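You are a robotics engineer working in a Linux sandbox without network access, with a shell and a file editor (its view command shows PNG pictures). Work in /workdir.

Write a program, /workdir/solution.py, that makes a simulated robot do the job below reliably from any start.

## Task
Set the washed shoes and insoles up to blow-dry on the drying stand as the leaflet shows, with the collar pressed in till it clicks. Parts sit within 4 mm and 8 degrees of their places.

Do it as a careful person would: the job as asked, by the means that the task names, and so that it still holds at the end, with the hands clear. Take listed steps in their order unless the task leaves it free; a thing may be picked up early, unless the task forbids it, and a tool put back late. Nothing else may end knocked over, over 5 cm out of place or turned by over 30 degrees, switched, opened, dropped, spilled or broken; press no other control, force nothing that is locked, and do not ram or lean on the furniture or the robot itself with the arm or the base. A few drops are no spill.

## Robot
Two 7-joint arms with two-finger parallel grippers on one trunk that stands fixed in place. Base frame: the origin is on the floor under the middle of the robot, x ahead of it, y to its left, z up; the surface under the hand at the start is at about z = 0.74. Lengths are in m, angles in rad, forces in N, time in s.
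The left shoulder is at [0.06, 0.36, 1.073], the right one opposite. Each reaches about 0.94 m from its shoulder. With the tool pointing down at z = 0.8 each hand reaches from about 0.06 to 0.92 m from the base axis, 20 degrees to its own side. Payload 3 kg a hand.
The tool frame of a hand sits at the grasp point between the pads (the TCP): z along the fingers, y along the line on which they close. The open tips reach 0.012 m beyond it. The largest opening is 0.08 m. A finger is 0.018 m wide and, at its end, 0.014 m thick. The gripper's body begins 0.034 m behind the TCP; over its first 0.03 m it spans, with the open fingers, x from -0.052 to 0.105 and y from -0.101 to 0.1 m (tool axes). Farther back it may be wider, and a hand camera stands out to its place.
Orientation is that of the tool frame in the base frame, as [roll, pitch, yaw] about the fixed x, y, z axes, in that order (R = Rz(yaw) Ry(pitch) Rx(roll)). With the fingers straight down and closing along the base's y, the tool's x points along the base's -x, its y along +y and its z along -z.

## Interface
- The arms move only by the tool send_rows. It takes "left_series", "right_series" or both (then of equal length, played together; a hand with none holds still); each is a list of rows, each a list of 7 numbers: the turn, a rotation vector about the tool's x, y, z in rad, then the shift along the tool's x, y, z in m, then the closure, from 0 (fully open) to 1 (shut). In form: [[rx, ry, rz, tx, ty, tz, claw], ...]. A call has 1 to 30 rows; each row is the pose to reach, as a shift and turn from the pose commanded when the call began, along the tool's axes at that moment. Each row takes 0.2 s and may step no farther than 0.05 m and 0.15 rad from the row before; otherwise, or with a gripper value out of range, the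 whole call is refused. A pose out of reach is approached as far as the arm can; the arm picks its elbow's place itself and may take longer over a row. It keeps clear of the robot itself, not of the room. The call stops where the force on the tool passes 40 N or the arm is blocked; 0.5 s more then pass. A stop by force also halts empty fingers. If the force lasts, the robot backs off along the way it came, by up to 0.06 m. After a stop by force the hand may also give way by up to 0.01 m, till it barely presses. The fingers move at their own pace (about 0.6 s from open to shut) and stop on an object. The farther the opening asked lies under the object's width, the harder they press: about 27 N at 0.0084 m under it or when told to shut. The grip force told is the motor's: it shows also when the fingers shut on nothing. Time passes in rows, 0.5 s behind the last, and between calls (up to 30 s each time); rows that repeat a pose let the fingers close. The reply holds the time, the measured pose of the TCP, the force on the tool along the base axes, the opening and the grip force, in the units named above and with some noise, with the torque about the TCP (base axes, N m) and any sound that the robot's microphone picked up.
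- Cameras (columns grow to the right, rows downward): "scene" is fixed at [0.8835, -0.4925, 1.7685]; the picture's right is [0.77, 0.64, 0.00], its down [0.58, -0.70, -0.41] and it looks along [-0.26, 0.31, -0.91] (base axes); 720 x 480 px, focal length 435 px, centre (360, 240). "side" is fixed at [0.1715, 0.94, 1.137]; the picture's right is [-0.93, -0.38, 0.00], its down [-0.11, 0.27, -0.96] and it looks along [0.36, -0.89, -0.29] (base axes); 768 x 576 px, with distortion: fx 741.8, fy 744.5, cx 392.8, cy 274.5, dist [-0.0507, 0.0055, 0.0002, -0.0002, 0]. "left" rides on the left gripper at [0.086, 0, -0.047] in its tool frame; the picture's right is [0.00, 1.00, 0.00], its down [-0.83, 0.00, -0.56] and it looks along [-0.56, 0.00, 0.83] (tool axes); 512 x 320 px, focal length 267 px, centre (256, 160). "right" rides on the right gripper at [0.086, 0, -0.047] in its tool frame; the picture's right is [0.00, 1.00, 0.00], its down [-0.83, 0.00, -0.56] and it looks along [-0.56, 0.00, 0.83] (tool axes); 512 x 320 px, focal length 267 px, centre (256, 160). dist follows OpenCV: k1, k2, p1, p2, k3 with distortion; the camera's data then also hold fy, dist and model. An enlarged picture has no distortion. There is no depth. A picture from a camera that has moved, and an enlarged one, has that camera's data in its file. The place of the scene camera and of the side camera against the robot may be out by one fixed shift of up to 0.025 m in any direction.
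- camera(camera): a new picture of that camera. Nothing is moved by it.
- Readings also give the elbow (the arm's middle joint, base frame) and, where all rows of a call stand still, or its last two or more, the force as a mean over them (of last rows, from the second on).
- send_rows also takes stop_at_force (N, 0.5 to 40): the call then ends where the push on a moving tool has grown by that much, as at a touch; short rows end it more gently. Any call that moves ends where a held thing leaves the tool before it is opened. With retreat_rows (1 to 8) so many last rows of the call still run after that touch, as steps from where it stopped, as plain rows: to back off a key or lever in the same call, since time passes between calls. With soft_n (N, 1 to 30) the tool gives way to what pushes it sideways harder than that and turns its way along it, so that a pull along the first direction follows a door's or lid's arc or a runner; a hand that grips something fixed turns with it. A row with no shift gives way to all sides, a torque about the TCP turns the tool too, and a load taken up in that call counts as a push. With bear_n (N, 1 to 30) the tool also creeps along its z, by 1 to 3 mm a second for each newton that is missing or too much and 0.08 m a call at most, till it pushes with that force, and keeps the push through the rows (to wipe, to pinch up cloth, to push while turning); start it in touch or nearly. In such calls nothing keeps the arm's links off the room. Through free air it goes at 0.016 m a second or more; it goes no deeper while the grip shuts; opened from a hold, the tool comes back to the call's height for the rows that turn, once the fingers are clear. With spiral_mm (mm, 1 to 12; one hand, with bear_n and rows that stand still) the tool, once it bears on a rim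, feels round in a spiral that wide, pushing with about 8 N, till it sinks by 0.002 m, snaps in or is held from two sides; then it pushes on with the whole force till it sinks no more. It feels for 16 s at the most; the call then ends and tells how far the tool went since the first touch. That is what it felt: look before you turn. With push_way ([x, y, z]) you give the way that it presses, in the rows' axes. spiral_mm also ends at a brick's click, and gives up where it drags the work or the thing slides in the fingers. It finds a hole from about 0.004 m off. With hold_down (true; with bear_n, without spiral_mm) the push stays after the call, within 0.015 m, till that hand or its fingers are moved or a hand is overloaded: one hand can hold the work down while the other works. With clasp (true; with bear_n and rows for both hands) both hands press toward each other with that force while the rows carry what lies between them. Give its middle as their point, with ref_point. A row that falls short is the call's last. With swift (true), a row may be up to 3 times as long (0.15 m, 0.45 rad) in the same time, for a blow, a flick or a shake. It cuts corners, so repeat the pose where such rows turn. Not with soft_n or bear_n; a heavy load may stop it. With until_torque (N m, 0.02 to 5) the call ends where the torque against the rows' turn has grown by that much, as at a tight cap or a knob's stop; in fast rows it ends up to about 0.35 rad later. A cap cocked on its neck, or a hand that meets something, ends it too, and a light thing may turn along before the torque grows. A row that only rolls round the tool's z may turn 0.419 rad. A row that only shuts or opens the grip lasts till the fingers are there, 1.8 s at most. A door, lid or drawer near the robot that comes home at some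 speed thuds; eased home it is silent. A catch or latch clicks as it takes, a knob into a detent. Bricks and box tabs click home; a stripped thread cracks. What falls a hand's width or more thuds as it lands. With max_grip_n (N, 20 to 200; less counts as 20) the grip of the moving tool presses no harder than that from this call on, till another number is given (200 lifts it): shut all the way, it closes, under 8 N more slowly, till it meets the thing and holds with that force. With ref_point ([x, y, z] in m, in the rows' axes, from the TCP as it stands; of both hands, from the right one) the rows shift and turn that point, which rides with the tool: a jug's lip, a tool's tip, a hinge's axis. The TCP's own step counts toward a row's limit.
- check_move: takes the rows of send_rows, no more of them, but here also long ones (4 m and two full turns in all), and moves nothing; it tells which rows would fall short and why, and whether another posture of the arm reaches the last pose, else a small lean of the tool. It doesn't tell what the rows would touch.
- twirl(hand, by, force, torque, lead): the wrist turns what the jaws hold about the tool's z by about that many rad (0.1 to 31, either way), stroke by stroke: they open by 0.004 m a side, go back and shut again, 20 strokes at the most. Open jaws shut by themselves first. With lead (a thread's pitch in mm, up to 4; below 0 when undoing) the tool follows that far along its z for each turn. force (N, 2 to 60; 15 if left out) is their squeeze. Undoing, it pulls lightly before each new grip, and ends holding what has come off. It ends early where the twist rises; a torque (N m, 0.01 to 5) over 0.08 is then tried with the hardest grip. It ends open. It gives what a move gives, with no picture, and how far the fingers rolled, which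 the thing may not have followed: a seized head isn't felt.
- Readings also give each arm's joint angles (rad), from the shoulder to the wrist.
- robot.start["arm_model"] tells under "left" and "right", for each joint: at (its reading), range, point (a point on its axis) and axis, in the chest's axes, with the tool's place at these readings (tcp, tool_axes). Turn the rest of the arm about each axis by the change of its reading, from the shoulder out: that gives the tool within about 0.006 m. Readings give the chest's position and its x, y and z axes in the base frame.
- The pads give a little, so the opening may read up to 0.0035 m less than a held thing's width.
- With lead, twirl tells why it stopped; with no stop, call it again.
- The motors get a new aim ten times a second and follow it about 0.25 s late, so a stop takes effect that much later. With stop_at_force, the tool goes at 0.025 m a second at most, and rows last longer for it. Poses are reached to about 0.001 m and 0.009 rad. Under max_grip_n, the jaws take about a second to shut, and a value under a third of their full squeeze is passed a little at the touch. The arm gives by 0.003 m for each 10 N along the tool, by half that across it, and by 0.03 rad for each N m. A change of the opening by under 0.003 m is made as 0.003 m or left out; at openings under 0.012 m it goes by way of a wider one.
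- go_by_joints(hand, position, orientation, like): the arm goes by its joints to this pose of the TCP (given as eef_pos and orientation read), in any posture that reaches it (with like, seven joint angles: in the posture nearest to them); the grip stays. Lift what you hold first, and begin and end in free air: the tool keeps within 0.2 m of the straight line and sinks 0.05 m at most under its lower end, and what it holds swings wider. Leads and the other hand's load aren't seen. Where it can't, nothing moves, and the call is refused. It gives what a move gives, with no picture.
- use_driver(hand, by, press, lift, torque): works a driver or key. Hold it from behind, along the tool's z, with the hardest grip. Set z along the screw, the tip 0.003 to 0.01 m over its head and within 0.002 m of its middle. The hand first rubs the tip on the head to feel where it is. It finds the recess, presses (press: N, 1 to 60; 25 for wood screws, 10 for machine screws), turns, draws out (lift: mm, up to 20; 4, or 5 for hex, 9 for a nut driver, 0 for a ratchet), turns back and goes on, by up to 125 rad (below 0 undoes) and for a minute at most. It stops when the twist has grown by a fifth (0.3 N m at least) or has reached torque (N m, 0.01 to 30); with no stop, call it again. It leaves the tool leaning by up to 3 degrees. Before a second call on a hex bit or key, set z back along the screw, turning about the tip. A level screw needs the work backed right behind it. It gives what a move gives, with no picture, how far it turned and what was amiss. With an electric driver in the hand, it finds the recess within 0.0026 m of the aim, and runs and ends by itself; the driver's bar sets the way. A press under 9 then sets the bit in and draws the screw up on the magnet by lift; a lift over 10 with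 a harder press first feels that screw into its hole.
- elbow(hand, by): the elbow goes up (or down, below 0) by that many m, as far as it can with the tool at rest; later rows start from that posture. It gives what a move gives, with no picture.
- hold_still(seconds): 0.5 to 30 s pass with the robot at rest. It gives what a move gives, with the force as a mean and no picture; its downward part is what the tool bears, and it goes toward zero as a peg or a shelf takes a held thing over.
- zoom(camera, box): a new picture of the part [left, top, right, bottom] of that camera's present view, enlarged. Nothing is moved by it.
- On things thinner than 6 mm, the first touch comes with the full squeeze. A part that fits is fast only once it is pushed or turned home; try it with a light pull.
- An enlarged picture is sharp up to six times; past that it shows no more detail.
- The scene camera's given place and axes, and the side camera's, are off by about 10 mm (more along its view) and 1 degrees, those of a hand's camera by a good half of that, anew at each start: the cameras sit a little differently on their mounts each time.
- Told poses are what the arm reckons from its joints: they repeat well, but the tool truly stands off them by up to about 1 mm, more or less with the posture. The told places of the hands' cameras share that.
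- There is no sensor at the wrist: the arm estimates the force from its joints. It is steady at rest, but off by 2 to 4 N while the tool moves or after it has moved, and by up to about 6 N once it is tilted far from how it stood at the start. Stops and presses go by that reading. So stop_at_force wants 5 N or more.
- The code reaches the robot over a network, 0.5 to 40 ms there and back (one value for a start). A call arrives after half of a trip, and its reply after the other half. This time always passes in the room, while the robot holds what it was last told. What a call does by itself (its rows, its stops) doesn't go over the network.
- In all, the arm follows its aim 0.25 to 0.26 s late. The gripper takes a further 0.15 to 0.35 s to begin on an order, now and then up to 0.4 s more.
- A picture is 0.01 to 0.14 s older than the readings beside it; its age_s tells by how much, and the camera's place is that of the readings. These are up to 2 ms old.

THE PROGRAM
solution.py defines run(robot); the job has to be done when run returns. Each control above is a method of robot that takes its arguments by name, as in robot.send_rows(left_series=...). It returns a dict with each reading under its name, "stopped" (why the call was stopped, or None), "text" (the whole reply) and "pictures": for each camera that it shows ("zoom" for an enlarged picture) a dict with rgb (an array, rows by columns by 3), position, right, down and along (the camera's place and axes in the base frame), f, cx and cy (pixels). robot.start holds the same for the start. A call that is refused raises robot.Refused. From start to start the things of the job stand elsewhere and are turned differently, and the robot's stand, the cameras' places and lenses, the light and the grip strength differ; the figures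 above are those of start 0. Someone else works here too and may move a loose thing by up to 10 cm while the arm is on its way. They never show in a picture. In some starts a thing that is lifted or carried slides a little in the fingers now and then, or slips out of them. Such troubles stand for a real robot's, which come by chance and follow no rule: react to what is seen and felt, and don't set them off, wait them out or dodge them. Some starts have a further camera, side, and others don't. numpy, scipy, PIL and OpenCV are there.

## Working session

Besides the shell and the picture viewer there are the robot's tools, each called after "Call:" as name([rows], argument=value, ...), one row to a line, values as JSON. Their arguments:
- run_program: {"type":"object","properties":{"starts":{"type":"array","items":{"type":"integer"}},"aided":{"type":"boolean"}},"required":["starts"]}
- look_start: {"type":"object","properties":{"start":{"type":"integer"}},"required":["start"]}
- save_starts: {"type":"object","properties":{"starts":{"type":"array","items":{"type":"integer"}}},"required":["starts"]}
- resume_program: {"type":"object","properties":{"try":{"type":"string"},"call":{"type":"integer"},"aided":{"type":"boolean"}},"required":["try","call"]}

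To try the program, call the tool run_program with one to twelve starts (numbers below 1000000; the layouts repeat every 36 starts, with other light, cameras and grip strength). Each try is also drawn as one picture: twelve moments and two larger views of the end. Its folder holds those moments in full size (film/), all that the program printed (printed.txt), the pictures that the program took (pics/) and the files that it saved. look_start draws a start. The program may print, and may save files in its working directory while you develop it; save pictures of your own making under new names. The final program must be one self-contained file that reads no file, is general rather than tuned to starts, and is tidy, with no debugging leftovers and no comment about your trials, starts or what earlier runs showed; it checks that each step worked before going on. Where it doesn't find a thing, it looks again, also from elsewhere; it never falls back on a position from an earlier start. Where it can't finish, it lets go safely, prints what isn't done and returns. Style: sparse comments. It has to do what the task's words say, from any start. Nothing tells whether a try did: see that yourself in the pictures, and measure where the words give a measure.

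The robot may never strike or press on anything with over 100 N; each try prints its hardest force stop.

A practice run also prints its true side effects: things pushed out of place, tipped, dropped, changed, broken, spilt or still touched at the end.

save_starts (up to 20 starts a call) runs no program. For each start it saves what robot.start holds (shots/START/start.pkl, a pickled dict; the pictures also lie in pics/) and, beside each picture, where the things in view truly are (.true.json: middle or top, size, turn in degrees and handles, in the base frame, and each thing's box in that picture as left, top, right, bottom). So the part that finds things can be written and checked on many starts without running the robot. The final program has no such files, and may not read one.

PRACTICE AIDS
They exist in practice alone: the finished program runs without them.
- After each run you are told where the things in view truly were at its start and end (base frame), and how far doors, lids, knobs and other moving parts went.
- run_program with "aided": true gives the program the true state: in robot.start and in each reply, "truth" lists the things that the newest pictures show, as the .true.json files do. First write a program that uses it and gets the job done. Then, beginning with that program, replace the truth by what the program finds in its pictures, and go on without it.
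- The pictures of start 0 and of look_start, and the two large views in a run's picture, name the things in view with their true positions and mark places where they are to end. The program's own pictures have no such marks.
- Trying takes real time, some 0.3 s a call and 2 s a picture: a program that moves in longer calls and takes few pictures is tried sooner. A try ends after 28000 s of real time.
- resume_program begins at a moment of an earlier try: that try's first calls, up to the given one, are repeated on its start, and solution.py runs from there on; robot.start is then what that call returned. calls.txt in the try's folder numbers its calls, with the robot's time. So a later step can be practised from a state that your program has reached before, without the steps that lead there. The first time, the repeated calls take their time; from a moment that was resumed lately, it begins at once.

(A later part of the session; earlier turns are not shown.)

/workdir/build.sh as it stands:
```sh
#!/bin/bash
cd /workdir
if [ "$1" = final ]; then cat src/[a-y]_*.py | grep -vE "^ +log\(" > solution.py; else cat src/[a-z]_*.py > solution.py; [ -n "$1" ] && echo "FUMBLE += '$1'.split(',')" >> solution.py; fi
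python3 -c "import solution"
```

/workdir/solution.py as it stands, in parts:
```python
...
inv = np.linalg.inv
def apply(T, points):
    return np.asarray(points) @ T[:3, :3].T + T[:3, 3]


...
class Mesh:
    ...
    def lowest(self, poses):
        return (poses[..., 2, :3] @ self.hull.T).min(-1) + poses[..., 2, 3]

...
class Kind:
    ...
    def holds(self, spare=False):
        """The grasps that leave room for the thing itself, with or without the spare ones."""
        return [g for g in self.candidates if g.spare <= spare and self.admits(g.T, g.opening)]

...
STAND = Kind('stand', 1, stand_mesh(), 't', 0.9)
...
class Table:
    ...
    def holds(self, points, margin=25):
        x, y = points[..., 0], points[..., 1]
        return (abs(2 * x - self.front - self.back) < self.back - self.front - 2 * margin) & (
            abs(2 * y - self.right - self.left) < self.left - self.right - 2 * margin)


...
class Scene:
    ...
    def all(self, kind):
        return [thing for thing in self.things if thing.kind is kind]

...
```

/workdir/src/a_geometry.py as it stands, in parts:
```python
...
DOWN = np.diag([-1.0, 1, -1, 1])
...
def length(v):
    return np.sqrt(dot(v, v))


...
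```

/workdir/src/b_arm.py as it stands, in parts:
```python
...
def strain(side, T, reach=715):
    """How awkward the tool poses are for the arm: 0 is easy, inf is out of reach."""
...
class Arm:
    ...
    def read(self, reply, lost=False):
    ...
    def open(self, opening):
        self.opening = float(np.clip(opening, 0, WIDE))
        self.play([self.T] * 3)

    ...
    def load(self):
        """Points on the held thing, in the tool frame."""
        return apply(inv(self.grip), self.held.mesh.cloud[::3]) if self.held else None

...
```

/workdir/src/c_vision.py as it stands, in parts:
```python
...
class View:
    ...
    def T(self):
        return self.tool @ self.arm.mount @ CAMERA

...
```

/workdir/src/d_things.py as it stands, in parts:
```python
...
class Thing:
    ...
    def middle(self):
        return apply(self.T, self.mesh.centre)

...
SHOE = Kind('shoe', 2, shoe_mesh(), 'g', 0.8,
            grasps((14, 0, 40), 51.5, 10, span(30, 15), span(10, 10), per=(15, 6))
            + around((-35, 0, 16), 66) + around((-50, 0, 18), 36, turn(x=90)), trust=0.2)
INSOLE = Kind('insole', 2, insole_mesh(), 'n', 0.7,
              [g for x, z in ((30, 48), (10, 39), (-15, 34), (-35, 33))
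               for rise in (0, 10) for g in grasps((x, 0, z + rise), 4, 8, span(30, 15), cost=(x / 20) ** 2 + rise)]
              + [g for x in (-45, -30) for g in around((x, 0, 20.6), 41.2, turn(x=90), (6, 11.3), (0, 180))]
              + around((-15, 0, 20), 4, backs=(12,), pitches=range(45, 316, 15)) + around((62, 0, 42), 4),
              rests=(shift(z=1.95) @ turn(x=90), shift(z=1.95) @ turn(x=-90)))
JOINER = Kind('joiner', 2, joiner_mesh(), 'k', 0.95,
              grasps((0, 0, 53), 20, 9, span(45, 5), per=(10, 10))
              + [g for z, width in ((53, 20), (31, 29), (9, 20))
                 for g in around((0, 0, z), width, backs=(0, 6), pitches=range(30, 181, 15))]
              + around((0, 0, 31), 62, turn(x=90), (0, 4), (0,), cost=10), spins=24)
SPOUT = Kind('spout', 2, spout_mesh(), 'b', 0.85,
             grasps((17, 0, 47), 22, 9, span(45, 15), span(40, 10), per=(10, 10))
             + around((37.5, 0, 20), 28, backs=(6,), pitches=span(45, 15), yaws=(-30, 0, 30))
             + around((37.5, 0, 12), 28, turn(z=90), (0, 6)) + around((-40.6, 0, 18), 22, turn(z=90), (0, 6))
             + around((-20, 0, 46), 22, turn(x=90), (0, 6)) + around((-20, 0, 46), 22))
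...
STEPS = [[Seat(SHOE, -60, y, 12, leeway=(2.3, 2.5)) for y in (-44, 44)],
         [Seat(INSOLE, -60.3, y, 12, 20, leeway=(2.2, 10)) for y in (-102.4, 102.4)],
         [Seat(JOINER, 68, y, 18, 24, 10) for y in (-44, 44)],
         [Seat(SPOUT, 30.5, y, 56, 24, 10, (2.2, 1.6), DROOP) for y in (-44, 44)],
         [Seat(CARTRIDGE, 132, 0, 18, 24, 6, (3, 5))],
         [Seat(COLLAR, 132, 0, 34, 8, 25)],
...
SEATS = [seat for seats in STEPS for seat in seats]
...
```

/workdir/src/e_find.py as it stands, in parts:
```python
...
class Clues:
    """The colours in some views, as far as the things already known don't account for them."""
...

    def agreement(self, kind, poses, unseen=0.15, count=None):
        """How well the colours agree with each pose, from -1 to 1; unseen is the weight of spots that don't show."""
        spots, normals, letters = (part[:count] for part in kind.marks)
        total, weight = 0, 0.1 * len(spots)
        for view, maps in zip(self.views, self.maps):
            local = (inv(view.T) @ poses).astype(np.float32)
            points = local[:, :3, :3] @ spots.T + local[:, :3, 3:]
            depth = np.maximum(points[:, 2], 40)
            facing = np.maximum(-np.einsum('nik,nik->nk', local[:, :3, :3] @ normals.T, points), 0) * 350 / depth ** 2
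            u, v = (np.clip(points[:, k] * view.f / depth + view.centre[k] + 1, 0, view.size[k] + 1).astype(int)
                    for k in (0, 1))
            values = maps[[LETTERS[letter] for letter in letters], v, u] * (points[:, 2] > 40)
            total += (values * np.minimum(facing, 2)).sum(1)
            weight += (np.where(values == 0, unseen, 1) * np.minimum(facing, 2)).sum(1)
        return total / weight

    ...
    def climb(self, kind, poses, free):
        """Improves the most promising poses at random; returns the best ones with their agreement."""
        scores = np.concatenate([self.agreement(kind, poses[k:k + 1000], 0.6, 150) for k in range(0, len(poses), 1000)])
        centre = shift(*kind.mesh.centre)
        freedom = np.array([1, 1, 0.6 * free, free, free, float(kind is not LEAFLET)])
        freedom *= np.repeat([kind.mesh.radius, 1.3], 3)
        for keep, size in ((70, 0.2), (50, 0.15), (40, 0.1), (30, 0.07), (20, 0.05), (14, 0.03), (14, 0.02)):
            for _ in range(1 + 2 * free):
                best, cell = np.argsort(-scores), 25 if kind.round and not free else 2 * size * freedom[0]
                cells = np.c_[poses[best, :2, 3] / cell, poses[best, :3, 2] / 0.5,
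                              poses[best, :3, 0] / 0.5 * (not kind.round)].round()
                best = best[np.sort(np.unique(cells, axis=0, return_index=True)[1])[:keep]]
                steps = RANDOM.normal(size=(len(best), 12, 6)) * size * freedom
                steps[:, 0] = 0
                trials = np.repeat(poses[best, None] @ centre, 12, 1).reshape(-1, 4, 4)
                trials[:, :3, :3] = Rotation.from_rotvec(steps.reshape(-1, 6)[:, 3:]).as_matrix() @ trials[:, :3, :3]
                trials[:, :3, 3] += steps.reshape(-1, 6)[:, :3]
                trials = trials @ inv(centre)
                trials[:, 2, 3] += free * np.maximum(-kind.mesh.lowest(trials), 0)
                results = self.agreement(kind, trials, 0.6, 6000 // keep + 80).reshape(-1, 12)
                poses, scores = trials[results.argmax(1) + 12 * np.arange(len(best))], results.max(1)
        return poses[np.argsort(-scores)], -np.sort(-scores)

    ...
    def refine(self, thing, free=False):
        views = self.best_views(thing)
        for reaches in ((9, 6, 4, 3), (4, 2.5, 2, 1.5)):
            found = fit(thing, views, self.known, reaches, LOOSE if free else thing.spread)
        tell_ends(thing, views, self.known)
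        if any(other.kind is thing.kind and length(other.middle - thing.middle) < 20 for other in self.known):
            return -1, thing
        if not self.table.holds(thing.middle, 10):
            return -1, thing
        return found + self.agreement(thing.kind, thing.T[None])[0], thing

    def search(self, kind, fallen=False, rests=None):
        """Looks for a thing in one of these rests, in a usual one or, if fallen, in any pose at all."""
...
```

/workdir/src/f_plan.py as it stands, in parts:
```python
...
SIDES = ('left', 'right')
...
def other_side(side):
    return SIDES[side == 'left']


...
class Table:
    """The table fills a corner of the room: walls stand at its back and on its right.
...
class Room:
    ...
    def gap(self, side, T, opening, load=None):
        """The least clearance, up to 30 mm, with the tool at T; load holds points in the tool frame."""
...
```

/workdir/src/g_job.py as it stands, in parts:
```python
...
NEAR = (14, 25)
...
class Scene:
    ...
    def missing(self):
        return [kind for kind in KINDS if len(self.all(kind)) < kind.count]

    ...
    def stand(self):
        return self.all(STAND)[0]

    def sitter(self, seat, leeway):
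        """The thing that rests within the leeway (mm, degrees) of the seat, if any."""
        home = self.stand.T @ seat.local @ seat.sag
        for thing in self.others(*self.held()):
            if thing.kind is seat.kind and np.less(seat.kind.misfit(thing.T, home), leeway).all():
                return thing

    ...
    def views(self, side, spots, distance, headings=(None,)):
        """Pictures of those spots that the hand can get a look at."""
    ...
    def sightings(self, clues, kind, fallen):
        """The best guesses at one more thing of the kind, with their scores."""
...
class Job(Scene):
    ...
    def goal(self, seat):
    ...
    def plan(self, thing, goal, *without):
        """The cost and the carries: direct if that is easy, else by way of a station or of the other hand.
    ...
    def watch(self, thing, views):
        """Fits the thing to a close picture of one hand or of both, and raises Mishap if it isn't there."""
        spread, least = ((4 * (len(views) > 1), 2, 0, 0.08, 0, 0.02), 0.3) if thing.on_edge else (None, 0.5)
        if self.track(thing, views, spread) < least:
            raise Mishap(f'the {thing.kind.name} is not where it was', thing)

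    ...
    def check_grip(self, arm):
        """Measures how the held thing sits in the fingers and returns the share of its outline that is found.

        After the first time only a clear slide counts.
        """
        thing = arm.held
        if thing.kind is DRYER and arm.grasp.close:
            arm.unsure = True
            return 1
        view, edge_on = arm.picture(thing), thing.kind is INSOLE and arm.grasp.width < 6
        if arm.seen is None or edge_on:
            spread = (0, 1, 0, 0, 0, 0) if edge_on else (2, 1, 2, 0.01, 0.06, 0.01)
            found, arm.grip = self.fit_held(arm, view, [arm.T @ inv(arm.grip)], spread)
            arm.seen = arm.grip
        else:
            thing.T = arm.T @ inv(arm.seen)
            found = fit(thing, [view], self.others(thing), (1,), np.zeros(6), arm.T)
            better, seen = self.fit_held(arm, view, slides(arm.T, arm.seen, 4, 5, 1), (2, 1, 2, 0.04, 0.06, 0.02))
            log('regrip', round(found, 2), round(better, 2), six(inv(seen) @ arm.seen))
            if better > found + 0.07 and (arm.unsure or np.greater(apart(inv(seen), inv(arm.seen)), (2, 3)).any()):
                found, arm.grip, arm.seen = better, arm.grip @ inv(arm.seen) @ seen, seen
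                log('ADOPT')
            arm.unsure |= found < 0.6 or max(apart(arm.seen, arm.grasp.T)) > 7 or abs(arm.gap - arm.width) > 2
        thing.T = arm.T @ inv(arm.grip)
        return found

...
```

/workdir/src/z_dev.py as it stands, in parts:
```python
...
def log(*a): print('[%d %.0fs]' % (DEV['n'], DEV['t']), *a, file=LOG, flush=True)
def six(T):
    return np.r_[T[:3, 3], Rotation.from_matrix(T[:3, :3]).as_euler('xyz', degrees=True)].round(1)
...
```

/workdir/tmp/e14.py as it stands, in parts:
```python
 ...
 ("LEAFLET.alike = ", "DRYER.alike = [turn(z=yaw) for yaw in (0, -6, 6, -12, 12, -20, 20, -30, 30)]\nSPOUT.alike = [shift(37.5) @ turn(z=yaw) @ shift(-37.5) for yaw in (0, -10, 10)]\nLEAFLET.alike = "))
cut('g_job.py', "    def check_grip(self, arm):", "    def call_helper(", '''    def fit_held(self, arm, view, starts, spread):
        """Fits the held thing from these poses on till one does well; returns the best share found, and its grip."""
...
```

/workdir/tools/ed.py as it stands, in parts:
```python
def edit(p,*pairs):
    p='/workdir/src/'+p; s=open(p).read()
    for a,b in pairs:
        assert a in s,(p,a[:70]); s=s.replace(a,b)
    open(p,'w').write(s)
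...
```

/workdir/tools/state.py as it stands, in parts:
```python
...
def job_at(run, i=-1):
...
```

View /workdir/tmp/h1.png

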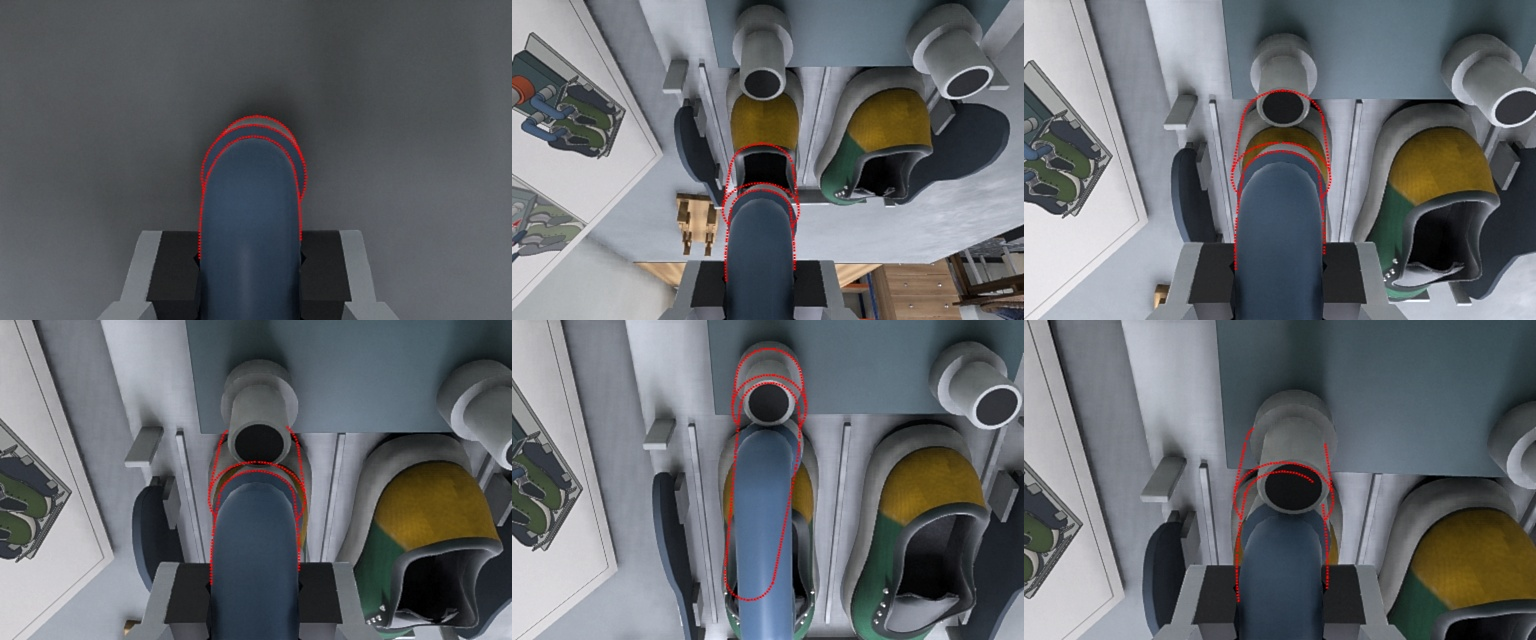

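```bash
cd /workdir && cat > tmp/t5.py <<'EOF'
import re,glob,collections
H=collections.defaultdict(list)
for f in sorted(glob.glob('runs/07[3-9]_start*/log.txt')):
    best={}
    for l in open(f):
        m=re.match(r'\[(\d+) \d+s\]  fit (\w+(?: holder| rack)?) (\d) q ([\d.]+)',l)
        if m and m[2]!='stand' and m[3]=='1':
            k=(int(m[1]),m[2]); best[k]=max(best.get(k,0),float(m[4]))
    for (n,kind),q in best.items():
        H[kind].append((q,f[5:17],n))
for kind,v in H.items():
    c=collections.Counter(int(q*20)/20 for q,_,_ in v)
    print(kind, sorted(c.items()))
    print('    ',[(q,f[9:],n) for q,f,n in sorted(v) if 0.5<=q<0.68][:30])
EOF
python3 tmp/t5.py | cut -c1-900
```

```text
shoe [(0.1, 1), (0.3, 2), (0.65, 1), (0.7, 3), (0.75, 9), (0.8, 8), (0.85, 27), (0.9, 59), (0.95, 144), (1.0, 3)]
     []
insole [(0.45, 1), (0.6, 6), (0.65, 1), (0.7, 2), (0.8, 5), (0.85, 4), (0.9, 19), (0.95, 132), (1.0, 18)]
     [(0.6, '226', 705), (0.6, '232', 787), (0.63, '226', 703), (0.63, '232', 776), (0.64, '232', 781), (0.64, '232', 783), (0.67, '232', 785)]
joiner [(0.65, 1), (0.7, 1), (0.75, 1), (0.8, 19), (0.85, 77), (0.9, 79), (0.95, 35)]
     [(0.66, '238', 264)]
dryer [(0.4, 1), (0.65, 3), (0.7, 7), (0.75, 20), (0.8, 50), (0.85, 84), (0.9, 6)]
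     [(0.67, '242', 591)]
spout [(0.75, 10), (0.8, 66), (0.85, 85), (0.9, 29), (0.95, 112), (1.0, 28)]
     []
cartridge [(0.65, 1), (0.7, 1), (0.95, 99), (1.0, 17)]
     []
collar [(0.9, 46), (0.95, 56), (1.0, 2)]
     []
```

```bash
cd /workdir && cat > tmp/e1.py <<'EOF'
from tools.ed import *
edit('g_job.py',
("""        spread, least = ((4 * (len(views) > 1), 2, 0, 0.08, 0, 0.02), 0.3) if thing.on_edge else (None, 0.5)
""",
"""        spread, least = None, 0.5 if self.failures > 1 else 0.64
        if thing.on_edge:
            spread, least = (4 * (len(views) > 1), 2, 0, 0.08, 0, 0.02), 0.3
"""),
("""arm.unsure |= found < 0.6 or""", """arm.unsure |= found < 0.66 or"""))
EOF
./py tmp/e1.py; cat > tmp/t6.py <<'EOF'
import re,glob,numpy as np
n=0
for f in sorted(glob.glob('runs/0[5-8][0-9]_start*/log.txt')):
    L=open(f).read().split('\n')
    if any('FUMBLED' in l or 'TWISTED' in l for l in L): continue
    n+=1
    st=None; out=[]
    for i,l in enumerate(L):
        m=re.search(r'fit stand \d q [\d.]+ \[([^\]]*)\]',l)
        if m: st=np.array(m[1].split(),float)
        m=re.search(r'MISHAP the (\w+) slipped',l)
        if m:
            for k in L[i:i+60]:
                g=re.search(r'find %s ([\d.]+) \[([^\]]*)\]'%m[1],k)
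                if g and float(g[1])>0.9:
                    p=np.array(g[2].split(),float)
                    loc=''
                    if st is not None:
                        a=np.radians(st[5]); d=p[:2]-st[:2]; x,y=d@[np.cos(a),np.sin(a)],d@[-np.sin(a),np.cos(a)]
                        loc='ON' if abs(x)<175 and abs(y)<120 else ''
                    out.append('%s%s(%s z%d t%d)'%(m[1],loc,l.split()[0][1:],p[2],max(abs(p[3]),abs(p[4])))); break
            else: out.append(m[1]+'?')
    if out: print(f[5:-8],' '.join(out)[:170], 'OK' if 'All parts' in open(f[:-7]+'printed.txt').read() else 'FAIL')
print(n)
EOF
python3 tmp/t6.py; grep -n "def stand_mesh" -A22 src/a_geometry.py
```

```text
050_start58 dryer(584 z19 t84) OK
051_start111 shoe(118 z0 t0) OK
052_start116 shoeON(99 z12 t0) spout(428 z14 t93) OK
052_start119 shoe(121 z0 t0) OK
057_start121 insole(232 z2 t90) OK
057_start123 shoe(78 z0 t0) OK
057_start127 joiner(304 z12 t84) OK
064_start33 shoe(118 z0 t0) OK
068_start213 spout(372 z14 t92) OK
073_start225 insole(193 z10 t3) OK
073_start227 joiner(384 z0 t0) OK
073_start230 insole(135 z24 t34) spout(382 z13 t92) OK
073_start232 spoutON(412 z50 t149) dryer(583 z20 t85) dryerON(732 z78 t116) FAIL
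078_start240 cartridge(366 z0 t0) dryer(513 z20 t85) OK
078_start241 shoe(111 z0 t0) cartridge(411 z0 t0) OK
078_start244 collar(521 z0 t0) OK
078_start246 shoe(109 z0 t0) dryer(303 z19 t84) OK
079_start249 shoe(101 z16 t4) shoe(185 z0 t0) OK
079_start252 shoe(129 z0 t0) dryer(527 z19 t84) OK
079_start255 insole(251 z1 t90) shoe(1113 z0 t0) FAIL
079_start256 dryer(448 z19 t84) OK
079_start257 shoe(133 z4 t4) OK
84
212:def stand_mesh():
213-    a = np.arange(9) * np.pi / 8
214-    widths = (0, 19.1, 28, 28.8, 30.7, 36.3, 32.2, 18.6, 0)
215-    sole = mirrored(np.c_[0 * a, widths, 0 * a], 48)
216-    sole[:, 0] = 93.75 * np.cos(np.arange(48) * np.pi / 24)
217-    corners = np.array([(168, -70, 0), (168, 70, 0), (48, 70, 0), (48, -70, 0), (168, -70, 0)])
218-    box = np.roll(np.vstack([np.linspace(a, b, 6, endpoint=False) for a, b in zip(corners, corners[1:])]), -3, 0)
219-    well = lathe([(23, 42), (23, 18.1), (0, 18.1)], '', 132)[0]
220-    parts = [block(0, 0, 170, 115, (0, 12), 'w'), ([box + z * UP for z in (12, 18, 42)] + well, 'kttkk'),
221-             block(-164, 0, 1.5, 80.5, (12, 33), 'w')]
222-    parts += [block(-55.4, y, 84.9, 1.7, (12, 17), 'w') for y in (-88, 0, 88)]
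223-    for side in (-1, 1):
224-        parts.append(lathe([(10.25, 42.05), (0, 42.05)], 'k', 68, side * 44))
225-        parts.append(([k * sole + (-62.25, side * 44.3, 12.3) for k in (1, 0)], 'f'))
226-        parts += slot(side * 102.4, 12, (-15.3, -110.6), (30.9, -151.8), 'w')
227-    return Mesh(*parts)
228-
229-
230-def shoe_mesh():
231-    rings = [mirrored(np.transpose(ring)) for ring in (
232-        ((89.9, 83, 64.1, 34.9, 5.1, -34.9, -63.3, -82.1, -89.1),
233-         (0, 18.1, 27.8, 28.1, 28.6, 31, 27.1, 14.2, 0), (0, 0, 0, 0, 0, 0, 0.5, 4, 6.5)),
234-        ((93.6, 85.7, 65.2, 35.1, 4.6, -35.8, -64, -83.9, -92.7),
```

```bash
cd /workdir && grep -n "def apply" -A4 src/a_geometry.py; grep -n "class Mesh" -A60 src/a_geometry.py | grep -n "hull\|lowest\|cloud" ; cat tools/off.py; cat tmp/t3.py | head -40
```

```text
70:def apply(T, points):
71-    return np.asarray(points) @ T[:3, :3].T + T[:3, 3]
72-
73-
74-def length(v):
33:141-        hull = ConvexHull(self.vertices)
34:142-        self.hull, self.sides = self.vertices[hull.vertices], hull.equations[:, :3]
35:143-        a, b, c = self.vertices[hull.simplices.T]
45:153-        self.cloud = points[np.unique(points // 3.5, axis=0, return_index=True)[1]]
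47:155-    def lowest(self, poses):
48:156-        return (poses[..., 2, :3] @ self.hull.T).min(-1) + poses[..., 2, 3]
import sys; sys.path.insert(0,'/workdir')
import pickle,warnings; warnings.filterwarnings('ignore')
import solution as S
from solution import *
S.log=lambda *a: print(*a)
BYNAME={k.name:k for k in NAMES.values()}
class FArm: pass
def load(run,sel=lambda d:True,mount='last'):
    D=pickle.load(open(f'/workdir/runs/{run}/views.pkl','rb')); arms={}
    for side in SIDES:
        a=arms[side]=FArm(); a.side=side; a.held=None
        ms=[d['mount'] for d in D if d['side']==side]; a.mount=ms[-1] if mount=='last' and ms else np.eye(4)
    for side in SIDES:
        p=arms[side].partner=FArm(); p.T=shift(z=-5000); p.gap=80
    V=[]
    for i,d in enumerate(D):
        d['i']=i
        if not sel(d): continue
        a=arms[d['side']]; a.T=d['T']; a.gap=d['gap']
        v=View(a,dict(rgb=cv2.imdecode(np.frombuffer(d['png'],np.uint8),1),f=d['f'],cx=d['cx'],cy=d['cy'])); v.d=d; V.append(v)
    return arms,V
def things_of(v): return [Thing(BYNAME[n],T.copy()) for n,T,h in v.d['things']]
from tools.off import *
import glob,os,re,time
S.log=lambda *a:None
part=int(sys.argv[1]); out=[]
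runs=sorted(os.path.basename(os.path.dirname(f)) for f in glob.glob('/workdir/runs/0[5-7]*/views.pkl'))
seen=set(); R=[]
for run in runs[::-1]:
    k=run.split('start')[1]
    txt=open(f'/workdir/runs/{run}/log.txt').read(); m=re.search(r'\[(\d+) \d+s\] plan shoe',txt)
    if k in seen or not m or run[:3] in('074','075'): continue
    seen.add(k); R.append((run,int(m.group(1))))
_ref=Clues.refine
for run,n in R[part::2]:
    D=pickle.load(open(f'/workdir/runs/{run}/views.pkl','rb')); d=next(d for d in D if d['n']>n)
    allt=[Thing(BYNAME[nm],T.copy()) for nm,T,h in d['things']]
    arms,V=load(run,lambda d:d['i']<8)
    if [v.arm.side for v in V]!=['left']*4+['right']*4: continue
    for s in SIDES: arms[s].white=white_of([v for v in V if v.arm.side==s])
    things=[t for t in allt if t.kind is not JOINER]; J=[t for t in allt if t.kind is JOINER]; table=Table(); table.measure(V[:4])
    c=Clues(V,things,table); row=[]; t0=time.time()
    own=[]
    for j in J:
        s,t=c.refine(Thing(JOINER,j.T.copy())); own.append((s,c.agreement(JOINER,t.T[None])[0]))
    for k in range(3):
        s,t=c.search(JOINER)
        if t is None: break
        true=min(length(t.middle-j.middle) for j in J)<8
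        row.append((s,c.agreement(JOINER,t.T[None])[0],true)); c.add(t)
    out.append((run,own,row,time.time()-t0))
pickle.dump(out,open(f'/workdir/tmp/jb{part}.pkl','wb'))
```

```bash
cd /workdir && cat > tmp/t7.py <<'EOF'
from tools.off import *
import time
S.log=lambda *a:None
cases=[('079_start255',SPOUT,501,515),('079_start255',SPOUT,516,528),('079_start255',SPOUT,568,584),('079_start255',SPOUT,1201,1209),('079_start255',SPOUT,1210,1222),('079_start255',SPOUT,1235,1246),('079_start255',SPOUT,1285,1296),('081_start236',SPOUT,535,549),('081_start236',SPOUT,550,562)]
for run,kind,a,b in cases[int(sys.argv[1])::2]:
    arms,V=load(run,lambda d:a<=d['n']<=b)
    for v in V: v.arm.white=v.d['white']
    job=Job.__new__(Job); job.things=[Thing(BYNAME[n],T.copy()) for n,T,h in V[0].d['things'] if not h]
    st=job.stand
    job.things=[t for t in job.things if not (t.kind is kind and length((t.middle-st.middle)[:2])<170)]
    job.table=Table(); job.lost=[]; job.hunches=[]
    out=[]; t0=time.time()
    for k in range(4):
        c=Clues(V,job.things,job.table); s,t=max(job.sightings(c,kind,True),key=first)
        out.append('%.2f %s'%(s,np.r_[t.middle,np.degrees(np.arccos(t.T[2,2]))].round().astype(int)))
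    print(run,a,len(V),' | '.join(out),'%.0fs'%((time.time()-t0)/4),flush=True)
EOF
./build.sh; ./py tmp/t7.py 0 > tmp/o0 & ./py tmp/t7.py 1 > tmp/o1; wait; cat tmp/o0 tmp/o1 | sort -k1,1 -k2,2n
```

```text
079_start255 501 3 1.10 [                 648                   22                   29 -9223372036854775808] | 1.17 [677  15  39 156] | 1.07 [635  27  29   0] | 1.12 [655  18  29   0] 6s
079_start255 516 3 1.03 [                 654                    7                   29 -9223372036854775808] | 1.02 [656   6  29   0] | 0.99 [654   7  29   0] | 0.99 [654   7  29   0] 7s
079_start255 568 3 0.97 [679  15  38 125] | 0.99 [680  15  38 124] | 0.89 [                 645                   17                   29 -9223372036854775808] | 0.89 [                 645                   16                   29 -9223372036854775808] 6s
079_start255 1201 3 1.02 [674  24  29   0] | 1.03 [632  42  29   0] | 1.05 [671  22  29   0] | 1.08 [669  33  33  84] 6s
079_start255 1210 3 1.00 [712  71  29   0] | 0.95 [671  34  29   0] | 0.97 [712  72  29   0] | 0.96 [668  28  29   0] 6s
079_start255 1235 3 1.01 [655  25  29   0] | 1.05 [671  24  29   0] | 1.00 [655  25  29   0] | 1.08 [676  34  31 112] 6s
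079_start255 1285 3 1.01 [673  35  20  78] | 1.08 [690  77  18  83] | 0.90 [675  46  27 103] | 1.10 [692  81  16  89] 7s
081_start236 535 3 1.26 [705  84  64   7] | 1.20 [707 151  29   0] | 1.26 [703 156  29   0] | 1.22 [704 157  29   0] 6s
081_start236 550 3 1.34 [705  84  64   7] | 1.34 [705  84  64   7] | 1.34 [705  84  63   7] | 1.34 [705  84  63   7] 7s
```

```bash
cd /workdir && cat > tmp/e1.py <<'EOF'
from tools.ed import *
edit('e_find.py',
("""    def agreement(self, kind""",
"""    def sunk(self, kind, poses):
        \"\"\"How deep each pose reaches into the table or into the stand's tray.\"\"\"
        points = kind.mesh.hull @ poses[:, :3, :3].transpose(0, 2, 1) + poses[:, None, :3, 3]
        tray = sum((abs(apply(inv(t.T), points)[..., :2]) < (165, 110)).all(-1) for t in self.known if t.kind is STAND)
        return np.maximum(12 * tray - points[..., 2], 0).max(1)

    def agreement(self, kind"""),
("""                trials[:, 2, 3] += free * np.maximum(-kind.mesh.lowest(trials), 0)
""", """                trials[:, 2, 3] += self.sunk(kind, trials) if free else 0
"""),
("""        if not self.table.holds(thing.middle, 10):
""", """        if not self.table.holds(thing.middle, 10) or self.sunk(thing.kind, thing.T[None]) > 8:
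"""))
EOF
./py tmp/e1.py; sed -i 's/np.arccos(t.T\[2,2\])/np.arccos(min(t.T[2,2],1))/' tmp/t7.py; ./build.sh; ./py tmp/t7.py 0 > tmp/o0 & ./py tmp/t7.py 1 > tmp/o1; wait; cat tmp/o0 tmp/o1 | sort -k1,1 -k2,2n; grep -o "TRUTH off air.*" runs/081_start236/log.txt | sed -n 6,9p; python3 -c "
import solution as S
print({k.name:len(k.mesh.hull) for k in S.KINDS})"
```

```text
079_start255 501 3 0.98 [678  13  45 136] | 1.00 [678  12  46 139] | 1.04 [676  14  44 144] | 0.89 [656  48  42 125] 6s
079_start255 516 3 0.89 [638  31  44  57] | 0.90 [639  31  46  66] | 0.95 [647  52  38 116] | 0.84 [638  30  42  48] 6s
079_start255 568 3 1.14 [678  14  36 141] | 0.97 [679  15  38 125] | 0.96 [680  13  38 127] | 1.12 [677  14  36 139] 6s
079_start255 1201 3 1.03 [668  33  33  80] | 1.03 [666  31  35  69] | 1.06 [666  33  35  73] | 1.17 [675  33  33 122] 6s
079_start255 1210 3 1.13 [674  33  33 121] | 0.90 [669  35  32  84] | 0.88 [667  28  34  81] | 0.97 [679  48  30  87] 6s
079_start255 1235 3 1.25 [675  33  32 122] | 1.10 [676  31  34 124] | 1.09 [677  30  35 124] | 1.27 [674  33  32 122] 6s
079_start255 1285 3 1.02 [674  37  28 121] | 0.91 [677  51  26  98] | 0.96 [673  34  24  89] | 0.89 [687  42  26  78] 6s
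081_start236 535 3 1.13 [720 148  52  85] | 1.16 [706  90  64  15] | 1.26 [705  85  64   7] | 1.14 [717 149  51  80] 5s
081_start236 550 3 0.97 [695 104  64  39] | 1.34 [705  84  63   7] | 1.34 [705  84  64   7] | 1.34 [705  84  63   7] 7s
TRUTH off air spout 293.5 [706.  84.  64.] -160.0 7
TRUTH off air spout 8.4 [ 468. -221.   57.] -120.0 6
TRUTH off air spout 8.5 [ 468. -221.   34.] -119.0 6
TRUTH off air spout 189.0 [562. -61.  25.] -78.0 92
{'leaflet': 14, 'stand': 42, 'dryer holder': 32, 'insole rack': 12, 'shoe': 94, 'insole': 32, 'spout': 159, 'cartridge': 52, 'collar': 72, 'dryer': 151, 'joiner': 144}
```

```bash
cd /workdir && sed -n 200,339p src/f_plan.py; cat > tmp/t8.py <<'EOF'
from tools.state import *
import time
S.log=lambda *a:None
D=pickle.load(open('/workdir/runs/079_start255/views.pkl','rb'))
for n in (606,1192,1382):
    i=max(k for k,d in enumerate(D) if d['n']<=n); job=job_at('079_start255',i); job.failures=0; job.built_in={}; job.sounds=[]
    for a in job.arms.values(): a.partner=job.arms[other_side(a.side)]
    sp=min(job.all(SPOUT),key=lambda t:length(t.middle-job.stand.middle)); goal=job.goal(STEPS[3][0])
    print(n,six(sp.T),sp.middle.round())
    seated=[t for t in (job.sitter(s,NEAR) for s in SEATS) if t]
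    nm=lambda t:t.kind.name[:3]+'%+d'%np.sign(apply(inv(job.stand.T),t.middle)[1])
    for w in [()]+[(t,) for t in seated]+[tuple(t for t in seated if t.kind is k) for k in (SHOE,JOINER,INSOLE)]+[tuple(seated)]:
        t0=time.time(); c,cs=job.plan(sp,goal,*w); print('   ',[nm(t) for t in w],round(c,1),len(cs),'%.1fs'%(time.time()-t0),flush=True)
EOF
./py tmp/t8.py
```

```text
        self.holds, self.checked = holds, {}
        self.costs = np.full((len(self.poses), 2, len(holds)), np.inf)
        for k, side in enumerate(SIDES):
            self.costs[:, k][fine] = strain(side, tools[fine])
        self.costs += self.extra[:, None, None]

    def check(self, room, side, g, taking):
        """Adds the clearance to the cost of the best pose for this hand and grasp; False if that was done before."""
        k = self.costs[:, side, g].argmin()
        if (k, side, g) in self.checked:
            return False
        grasp = self.holds[g]
        T, best = self.poses[k] @ grasp.T, (np.inf, None)
        openings = [(grasp.opening, 0), (grasp.width + 7, 1 + taking)]
        if self.actual is not None:
            openings += [(grasp.width + 11, 1), (grasp.width + 28, 1)]
        for opening, price in openings:
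            if price < best[0] and (self.kind.admits(inv(self.actual) @ T, opening - 1.5) if self.actual is not None
                                    else not price or self.kind.admits(grasp.T, opening)):
                best = min(best, (room.toll(SIDES[side], T, opening, grasp.width) + price, opening), key=first)
        self.costs[k, side, g] += best[0]
        self.checked[k, side, g] = best[1]
        return True

    def choice(self, side, g):
        """The thing's pose and the opening of the fingers."""
        k = self.costs[:, side, g].argmin()
        return self.poses[k], self.checked[k, side, g]


class InHand(Stop):
    """Where a chain begins if a hand has the thing already, in the last of the holds."""

    def __init__(self, arm):
        self.side = SIDES.index(arm.side)

    def rate(self, holds):
        self.costs = np.full((1, 2, len(holds)), np.inf)
        self.costs[0, self.side, -1] = 0

    def check(self, *_):
        return False


class Handover(Stop):
    """Where a chain begins if one hand takes the thing from the source and passes it to the other."""
    TURNS = np.array([turn(z=yaw) @ turn(y=tilt) @ turn(z=spin) @ DOWN for yaw in range(0, 360, 20)
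                      for tilt in (20, 40, 60, 80, 95) for spin in range(0, 360, 30)])
    SPOTS = sorted(itertools.product((500,), (0, -120, 120), (200, 300)), key=lambda s: abs(s[1]) + 3 * s[2])

    def __init__(self, kind, source):
        self.kind, self.source = kind, source

    def rate(self, holds):
        self.source.rate(holds)
        self.holds, self.checked = holds, {}
        tools = np.array([g.T for g in holds])
        self.takers = [k for k, g in enumerate(holds) if not g.spare]
        facing = np.einsum('gi,tli->gtl', tools[:, :3, 2], (self.kind.twins[:, None] @ tools[self.takers])[..., :3, 2])
        self.pairs = np.where(facing < 0.3, 22 + 3 * facing, np.inf) + np.array([g.cost for g in holds])[:, None, None]
        self.pairs = np.stack([self.pairs, self.pairs])
        self.costs = np.full((len(self.kind.twins), 2, len(holds)), np.inf)
        for side in (0, 1):
            self.costs[:, side, self.takers] = self.totals(side).min(0)

    def totals(self, side):
        """The costs by the giver's grasp, the twin and the taker's grasp."""
        return self.source.costs[:, 1 - side].min(0)[:, None, None] + self.pairs[side]

    def best(self, side, g):
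        totals = self.totals(side)[..., self.takers.index(g)]
        return np.unravel_index(totals.argmin(), totals.shape)

    def check(self, room, side, g, _):
        pick, twin = self.best(side, g)
        if not self.source.check(room, 1 - side, pick, True):
            if (side, pick, twin, g) in self.checked:
                return False
            cost, self.checked[side, pick, twin, g] = self.meeting(room, side, self.holds[pick], twin, self.holds[g])
            self.pairs[side, pick, twin, self.takers.index(g)] += cost
        self.costs[:, side, self.takers] = self.totals(side).min(0)
        return True

    def meeting(self, room, side, pick, twin, grasp):
        """The cost of passing the thing between these grasps, and the giver's pose for it."""
        giver, taker = SIDES[1 - side], SIDES[side]
        relative, gap = inv(pick.T) @ self.kind.twins[twin] @ grasp.T, 30
        for own, other in ((0, 0), (0, 25), (25, 0), (0, 55), (55, 0)):
            T = shift(z=other) @ inv(relative) @ shift(z=-own)
            for giving, taking in ((pick.opening, grasp.opening), (pick.width, grasp.width)):
                gap = min(gap, hand_gap(apply(T, hand_mesh(round(giving)).cloud[::3]), taking))
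            if gap < 6:
                return np.inf, None
        for spot in self.SPOTS:
            poses = shift(*spot) @ self.TURNS
            ways = [(giver, poses), (giver, poses @ shift(z=-STANDOFF)),
                    (taker, poses @ relative), (taker, poses @ relative @ shift(z=-STANDOFF))]
            costs = sum(strain(arm, T) + excess(T[:, 2, 2], -0.5, 0.4) + room.doubt(arm, T) for arm, T in ways) / 2
            for k in np.argsort(costs)[:25]:
                if np.isfinite(costs[k]) and all(room.gap(arm, T[k], WIDE) > 25 for arm, T in ways) and cdist(
                        bulk(giver, poses[k])[1:], bulk(taker, poses[k] @ relative)[1:]).min() > 230:
                    return costs[k] + excess(16, gap, 3), poses[k]
        return np.inf, None

    def choice(self, side, g):
        """The giver's grasp and pose, and the twin that the taker goes by."""
        pick, twin = self.best(side, g)
        return pick, self.checked[side, pick, twin, g], self.kind.twins[twin]


def cheapest(room, holds, stops, bound):
    """The best chain of up to three carries from the first stop to the second, as its cost and its carries.

    A carry is (from, to, side, grasp). Clearances are worked out only for chains that look best.
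    """
    stops = [copy.copy(stop) for stop in stops]
    for stop in stops:
        stop.rate(holds)
    prices = np.tile([12 + g.cost for g in holds], 2)
    least = np.array([stop.costs.min(0).ravel() for stop in stops])
    legs = np.array([(least + row + prices).min(1) for row in least])
    np.fill_diagonal(legs, 0)
    while True:
        onward = legs.copy()
        onward[1:, 0] = np.inf
        totals = onward[0][:, None] + onward + onward[:, 1]
        a, b = np.unravel_index(totals.argmin(), totals.shape)
        if not totals[a, b] < bound:
            return np.inf, []
        chain = list(dict.fromkeys([0, a, b, 1]))
        carries = [(m, n, *divmod((least[m] + least[n] + prices).argmin(), len(holds)))
                   for m, n in zip(chain, chain[1:])]
        for m, side, g in sorted((m, side, g) for *ends, side, g in carries for m in ends):
            if stops[m].check(room, side, g, m == 0):
                least[m] = stops[m].costs.min(0).ravel()
                legs[m] = legs[:, m] = (least + least[m] + prices).min(1)
                legs[m, m] = 0
                break
        else:
            return totals[a, b], [(stops[m], stops[n], side, g) for m, n, side, g in carries]
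606 [ 674.    -5.1   57.5 -137.     3.3  -13.3] [677.  14.  37.]
    [] inf 0 2.9s
    ['sho-1'] inf 0 1.7s
    ['ins-1'] inf 0 1.7s
    ['ins+1'] inf 0 1.7s
    ['joi-1'] inf 0 1.7s
    ['joi+1'] inf 0 1.8s
    ['sho-1'] inf 0 1.8s
    ['joi-1', 'joi+1'] inf 0 1.8s
    ['ins-1', 'ins+1'] inf 0 1.8s
    ['sho-1', 'ins-1', 'ins+1', 'joi-1', 'joi+1'] inf 0 1.8s
1192 [ 676.9   -7.2   56.8 -140.9   -1.3   -7.1] [680.  11.  35.]
    [] inf 0 1.7s
    ['sho-1'] inf 0 1.7s
    ['sho+1'] inf 0 1.7s
    ['ins-1'] inf 0 1.7s
    ['ins+1'] inf 0 1.7s
    ['joi-1'] inf 0 1.7s
    ['joi+1'] inf 0 1.7s
    ['sho-1', 'sho+1'] inf 0 1.7s
    ['joi-1', 'joi+1'] inf 0 1.7s
    ['ins-1', 'ins+1'] inf 0 1.8s
    ['sho-1', 'sho+1', 'ins-1', 'ins+1', 'joi-1', 'joi+1'] inf 0 1.7s
1382 [673.5  57.2  47.5 122.3  -0.2   1.8] [674.  33.  32.]
    [] inf 0 1.8s
    ['sho-1'] inf 0 1.9s
    ['sho+1'] inf 0 1.8s
    ['ins-1'] inf 0 1.8s
    ['ins+1'] inf 0 1.9s
    ['joi-1'] inf 0 1.8s
    ['joi+1'] inf 0 1.8s
    ['sho-1', 'sho+1'] 43.5 1 2.3s
    ['joi-1', 'joi+1'] inf 0 1.8s
    ['ins-1', 'ins+1'] inf 0 1.9s
    ['sho-1', 'sho+1', 'ins-1', 'ins+1', 'joi-1', 'joi+1'] 36.8 1 1.6s
```

```bash
cd /workdir && cat > tmp/t8.py <<'EOF'
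from tools.state import *
import time
S.log=lambda *a:None
D=pickle.load(open('/workdir/runs/079_start255/views.pkl','rb'))
for n in (606,1192,1382,2000):
    i=max(k for k,d in enumerate(D) if d['n']<=n); job=job_at('079_start255',i); job.failures=0; job.built_in={}; job.sounds=[]
    for a in job.arms.values(): a.partner=job.arms[other_side(a.side)]
    sp=min(job.all(SPOUT),key=lambda t:length(t.middle-job.stand.middle)); goal=job.goal(STEPS[3][0])
    print(n,six(sp.T),sp.middle.round(), 'local', six(inv(job.stand.T)@sp.T), 'missing',[k.name for k in job.missing()])
    seated=[t for t in (job.sitter(s,NEAR) for s in SEATS) if t]
    for name,room in (('all',job.room(sp)),('bare',job.room(sp,*seated)),('nostand',job.room(sp,job.stand,*seated))):
        res=[]
        for g in SPOUT.holds(True):
            T=sp.T@g.T
            if T[2,2]>-0.3: continue
            for side in SIDES:
                if np.isfinite(strain(side,T)): res.append((room.gap(side,T,g.width+7),side,six(g.T@DOWN),round(float(strain(side,T)),1),round(T[2,2],2)))
        res.sort(key=first,reverse=True); print('  ',name,len(res))
        for r in res[:3]: print('       ',r)
EOF
./py tmp/t8.py
```

```text
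606 [ 674.    -5.1   57.5 -137.     3.3  -13.3] [677.  14.  37.] local [  60.6   44.4   57.5 -137.     3.3   75.4] missing []
   all 90
        (np.float64(-4.618665818496368), 'left', array([  37.5,   -4.2,    7.8, -180. ,  -45. ,  -90. ]), 3.0, np.float64(-1.0))
        (np.float64(-4.618665818496368), 'right', array([  37.5,   -4.2,    7.8, -180. ,  -45. ,  -90. ]), 0.0, np.float64(-1.0))
        (np.float64(-4.618665818496368), 'left', array([ 37.5,  -4.2,   7.8, 180. ,  45. ,  90. ]), 0.1, np.float64(-1.0))
   bare 90
        (np.float64(-1.3498179027382662), 'right', array([  37.5,   -3. ,    6.8, -180. ,  -30. ,  -90. ]), 0.1, np.float64(-0.97))
        (np.float64(-1.3498179027382662), 'left', array([ 37.5,  -3. ,   6.8, 180. ,  30. ,  90. ]), 0.1, np.float64(-0.97))
        (np.float64(-2.555553770636209), 'left', array([ 37.5,  -1.6,   6.2, 180. ,  15. ,  90. ]), 2.2, np.float64(-0.88))
   nostand 90
        (np.float64(13.75152578228922), 'left', array([ 37.5,  -1.6,   6.2, 180. ,  15. ,  90. ]), 2.2, np.float64(-0.88))
        (np.float64(13.75152578228922), 'right', array([ 37.5,  -1.6,   6.2, 180. ,  15. ,  90. ]), 2.5, np.float64(-0.88))
        (np.float64(13.751525782289168), 'right', array([  37.5,   -1.6,    6.2, -180. ,  -15. ,  -90. ]), 0.3, np.float64(-0.88))
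1192 [ 676.9   -7.2   56.8 -140.9   -1.3   -7.1] [680.  11.  35.] local [  62.7   47.2   56.8 -140.9   -1.3   81.4] missing []
   all 98
        (np.float64(-3.176524059151994), 'left', array([  37.5,   -5.2,    9. , -180. ,  -60. ,  -90. ]), 1.1, np.float64(-0.93))
        (np.float64(-3.176524059151994), 'right', array([  37.5,   -5.2,    9. , -180. ,  -60. ,  -90. ]), 1.4, np.float64(-0.93))
        (np.float64(-3.750395958167587), 'left', array([  37.5,   -4.2,    7.8, -180. ,  -45. ,  -90. ]), 3.7, np.float64(-0.99))
   bare 98
        (np.float64(-0.8207689845598551), 'left', array([  37.5,   -4.2,    7.8, -180. ,  -45. ,  -90. ]), 3.7, np.float64(-0.99))
        (np.float64(-0.8207689845598551), 'right', array([  37.5,   -4.2,    7.8, -180. ,  -45. ,  -90. ]), 0.0, np.float64(-0.99))
        (np.float64(-0.8207689845598551), 'left', array([ 37.5,  -4.2,   7.8, 180. ,  45. ,  90. ]), 0.1, np.float64(-0.99))
   nostand 98
        (np.float64(30.0), 'right', array([ 37.5,   0. ,  12. , 180. ,   0. ,  90. ]), 0.7, np.float64(-0.78))
        (np.float64(30.0), 'right', array([ 37.5,   0. ,   6. , 180. ,   0. ,  90. ]), 0.7, np.float64(-0.78))
        (np.float64(30.0), 'right', array([  37.5,    0. ,   12. , -180. ,  -15. ,  -90. ]), 0.2, np.float64(-0.91))
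1382 [673.5  57.2  47.5 122.3  -0.2   1.8] [674.  33.  32.] local [ -1.7  45.4  47.5 122.3  -0.2  90.5] missing []
   all 88
        (np.float64(-5.196215578083752), 'left', array([ 37.5,   0. ,  12. , -90. , -90. ,   0. ]), 0.8, np.float64(-0.85))
        (np.float64(-5.196215578083752), 'right', array([ 37.5,   0. ,  12. , -90. , -90. ,   0. ]), 0.9, np.float64(-0.85))
        (np.float64(-5.196215578083752), 'right', array([  37.5,    0. ,   12. , -180. ,   75. ,  -90. ]), 0.1, np.float64(-0.95))
   bare 88
        (np.float64(16.30924152090323), 'right', array([ -40.6,    5.2,   15. , -180. ,   60. ,  -90. ]), 0.0, np.float64(-1.0))
        (np.float64(16.30924152090323), 'left', array([ -40.6,    5.2,   15. , -180. ,  -60. ,   90. ]), 0.0, np.float64(-1.0))
        (np.float64(15.10376177351223), 'left', array([-40.6,   4.2,  13.8, 180. ,  45. , -90. ]), 3.1, np.float64(-0.98))
   nostand 88
        (np.float64(30.0), 'right', array([ 37.5,   5.8,  13.6,  -0. , -75. , -90. ]), 0.8, np.float64(-0.68))
        (np.float64(30.0), 'left', array([ 37.5,   6. ,  12. , -90. , -90. ,   0. ]), 1.0, np.float64(-0.85))
        (np.float64(30.0), 'right', array([ 37.5,   6. ,  12. , -90. , -90. ,   0. ]), 0.9, np.float64(-0.85))
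2000 [678.1  53.8  41.1 110.6   0.5   0.5] [678.  27.  31.] local [ -5.4  45.   41.1 110.6   0.5  90.7] missing []
   all 92
        (np.float64(-4.016083475236428), 'left', array([  37.5,    5.2,    9. , -180. ,   60. ,  -90. ]), 3.7, np.float64(-0.99))
        (np.float64(-4.016083475236428), 'right', array([  37.5,    5.2,    9. , -180. ,   60. ,  -90. ]), 1.4, np.float64(-0.99))
        (np.float64(-4.596333953843619), 'left', array([ 37.5,   4.2,   7.8, 180. ,  45. , -90. ]), 1.0, np.float64(-0.91))
   bare 92
        (np.float64(14.194182636795635), 'right', array([ -40.6,    5.8,   16.4, -180. ,   75. ,  -90. ]), 0.0, np.float64(-1.0))
        (np.float64(14.194182636795635), 'left', array([ -40.6,    5.8,   16.4, -180. ,  -75. ,   90. ]), 0.0, np.float64(-1.0))
        (np.float64(13.756924082797646), 'left', array([ -40.6,    5.2,   15. , -180. ,   60. ,  -90. ]), 3.9, np.float64(-0.99))
   nostand 92
        (np.float64(29.43340896855131), 'right', array([  37.5,    5.8,   10.4, -180. ,   75. ,  -90. ]), 0.0, np.float64(-1.0))
        (np.float64(29.43340896855131), 'left', array([  37.5,    5.8,   10.4, -180. ,  -75. ,   90. ]), 0.0, np.float64(-1.0))
        (np.float64(28.88924178941683), 'left', array([  37.5,    5.2,    9. , -180. ,   60. ,  -90. ]), 3.7, np.float64(-0.99))
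```

```bash
cd /workdir && ./build.sh && rm -rf bak/src18 && cp -r src bak/src18 && df -h /workdir | tail -1
```

```text
/dev/vda        252G   21G   61G  26% /
```

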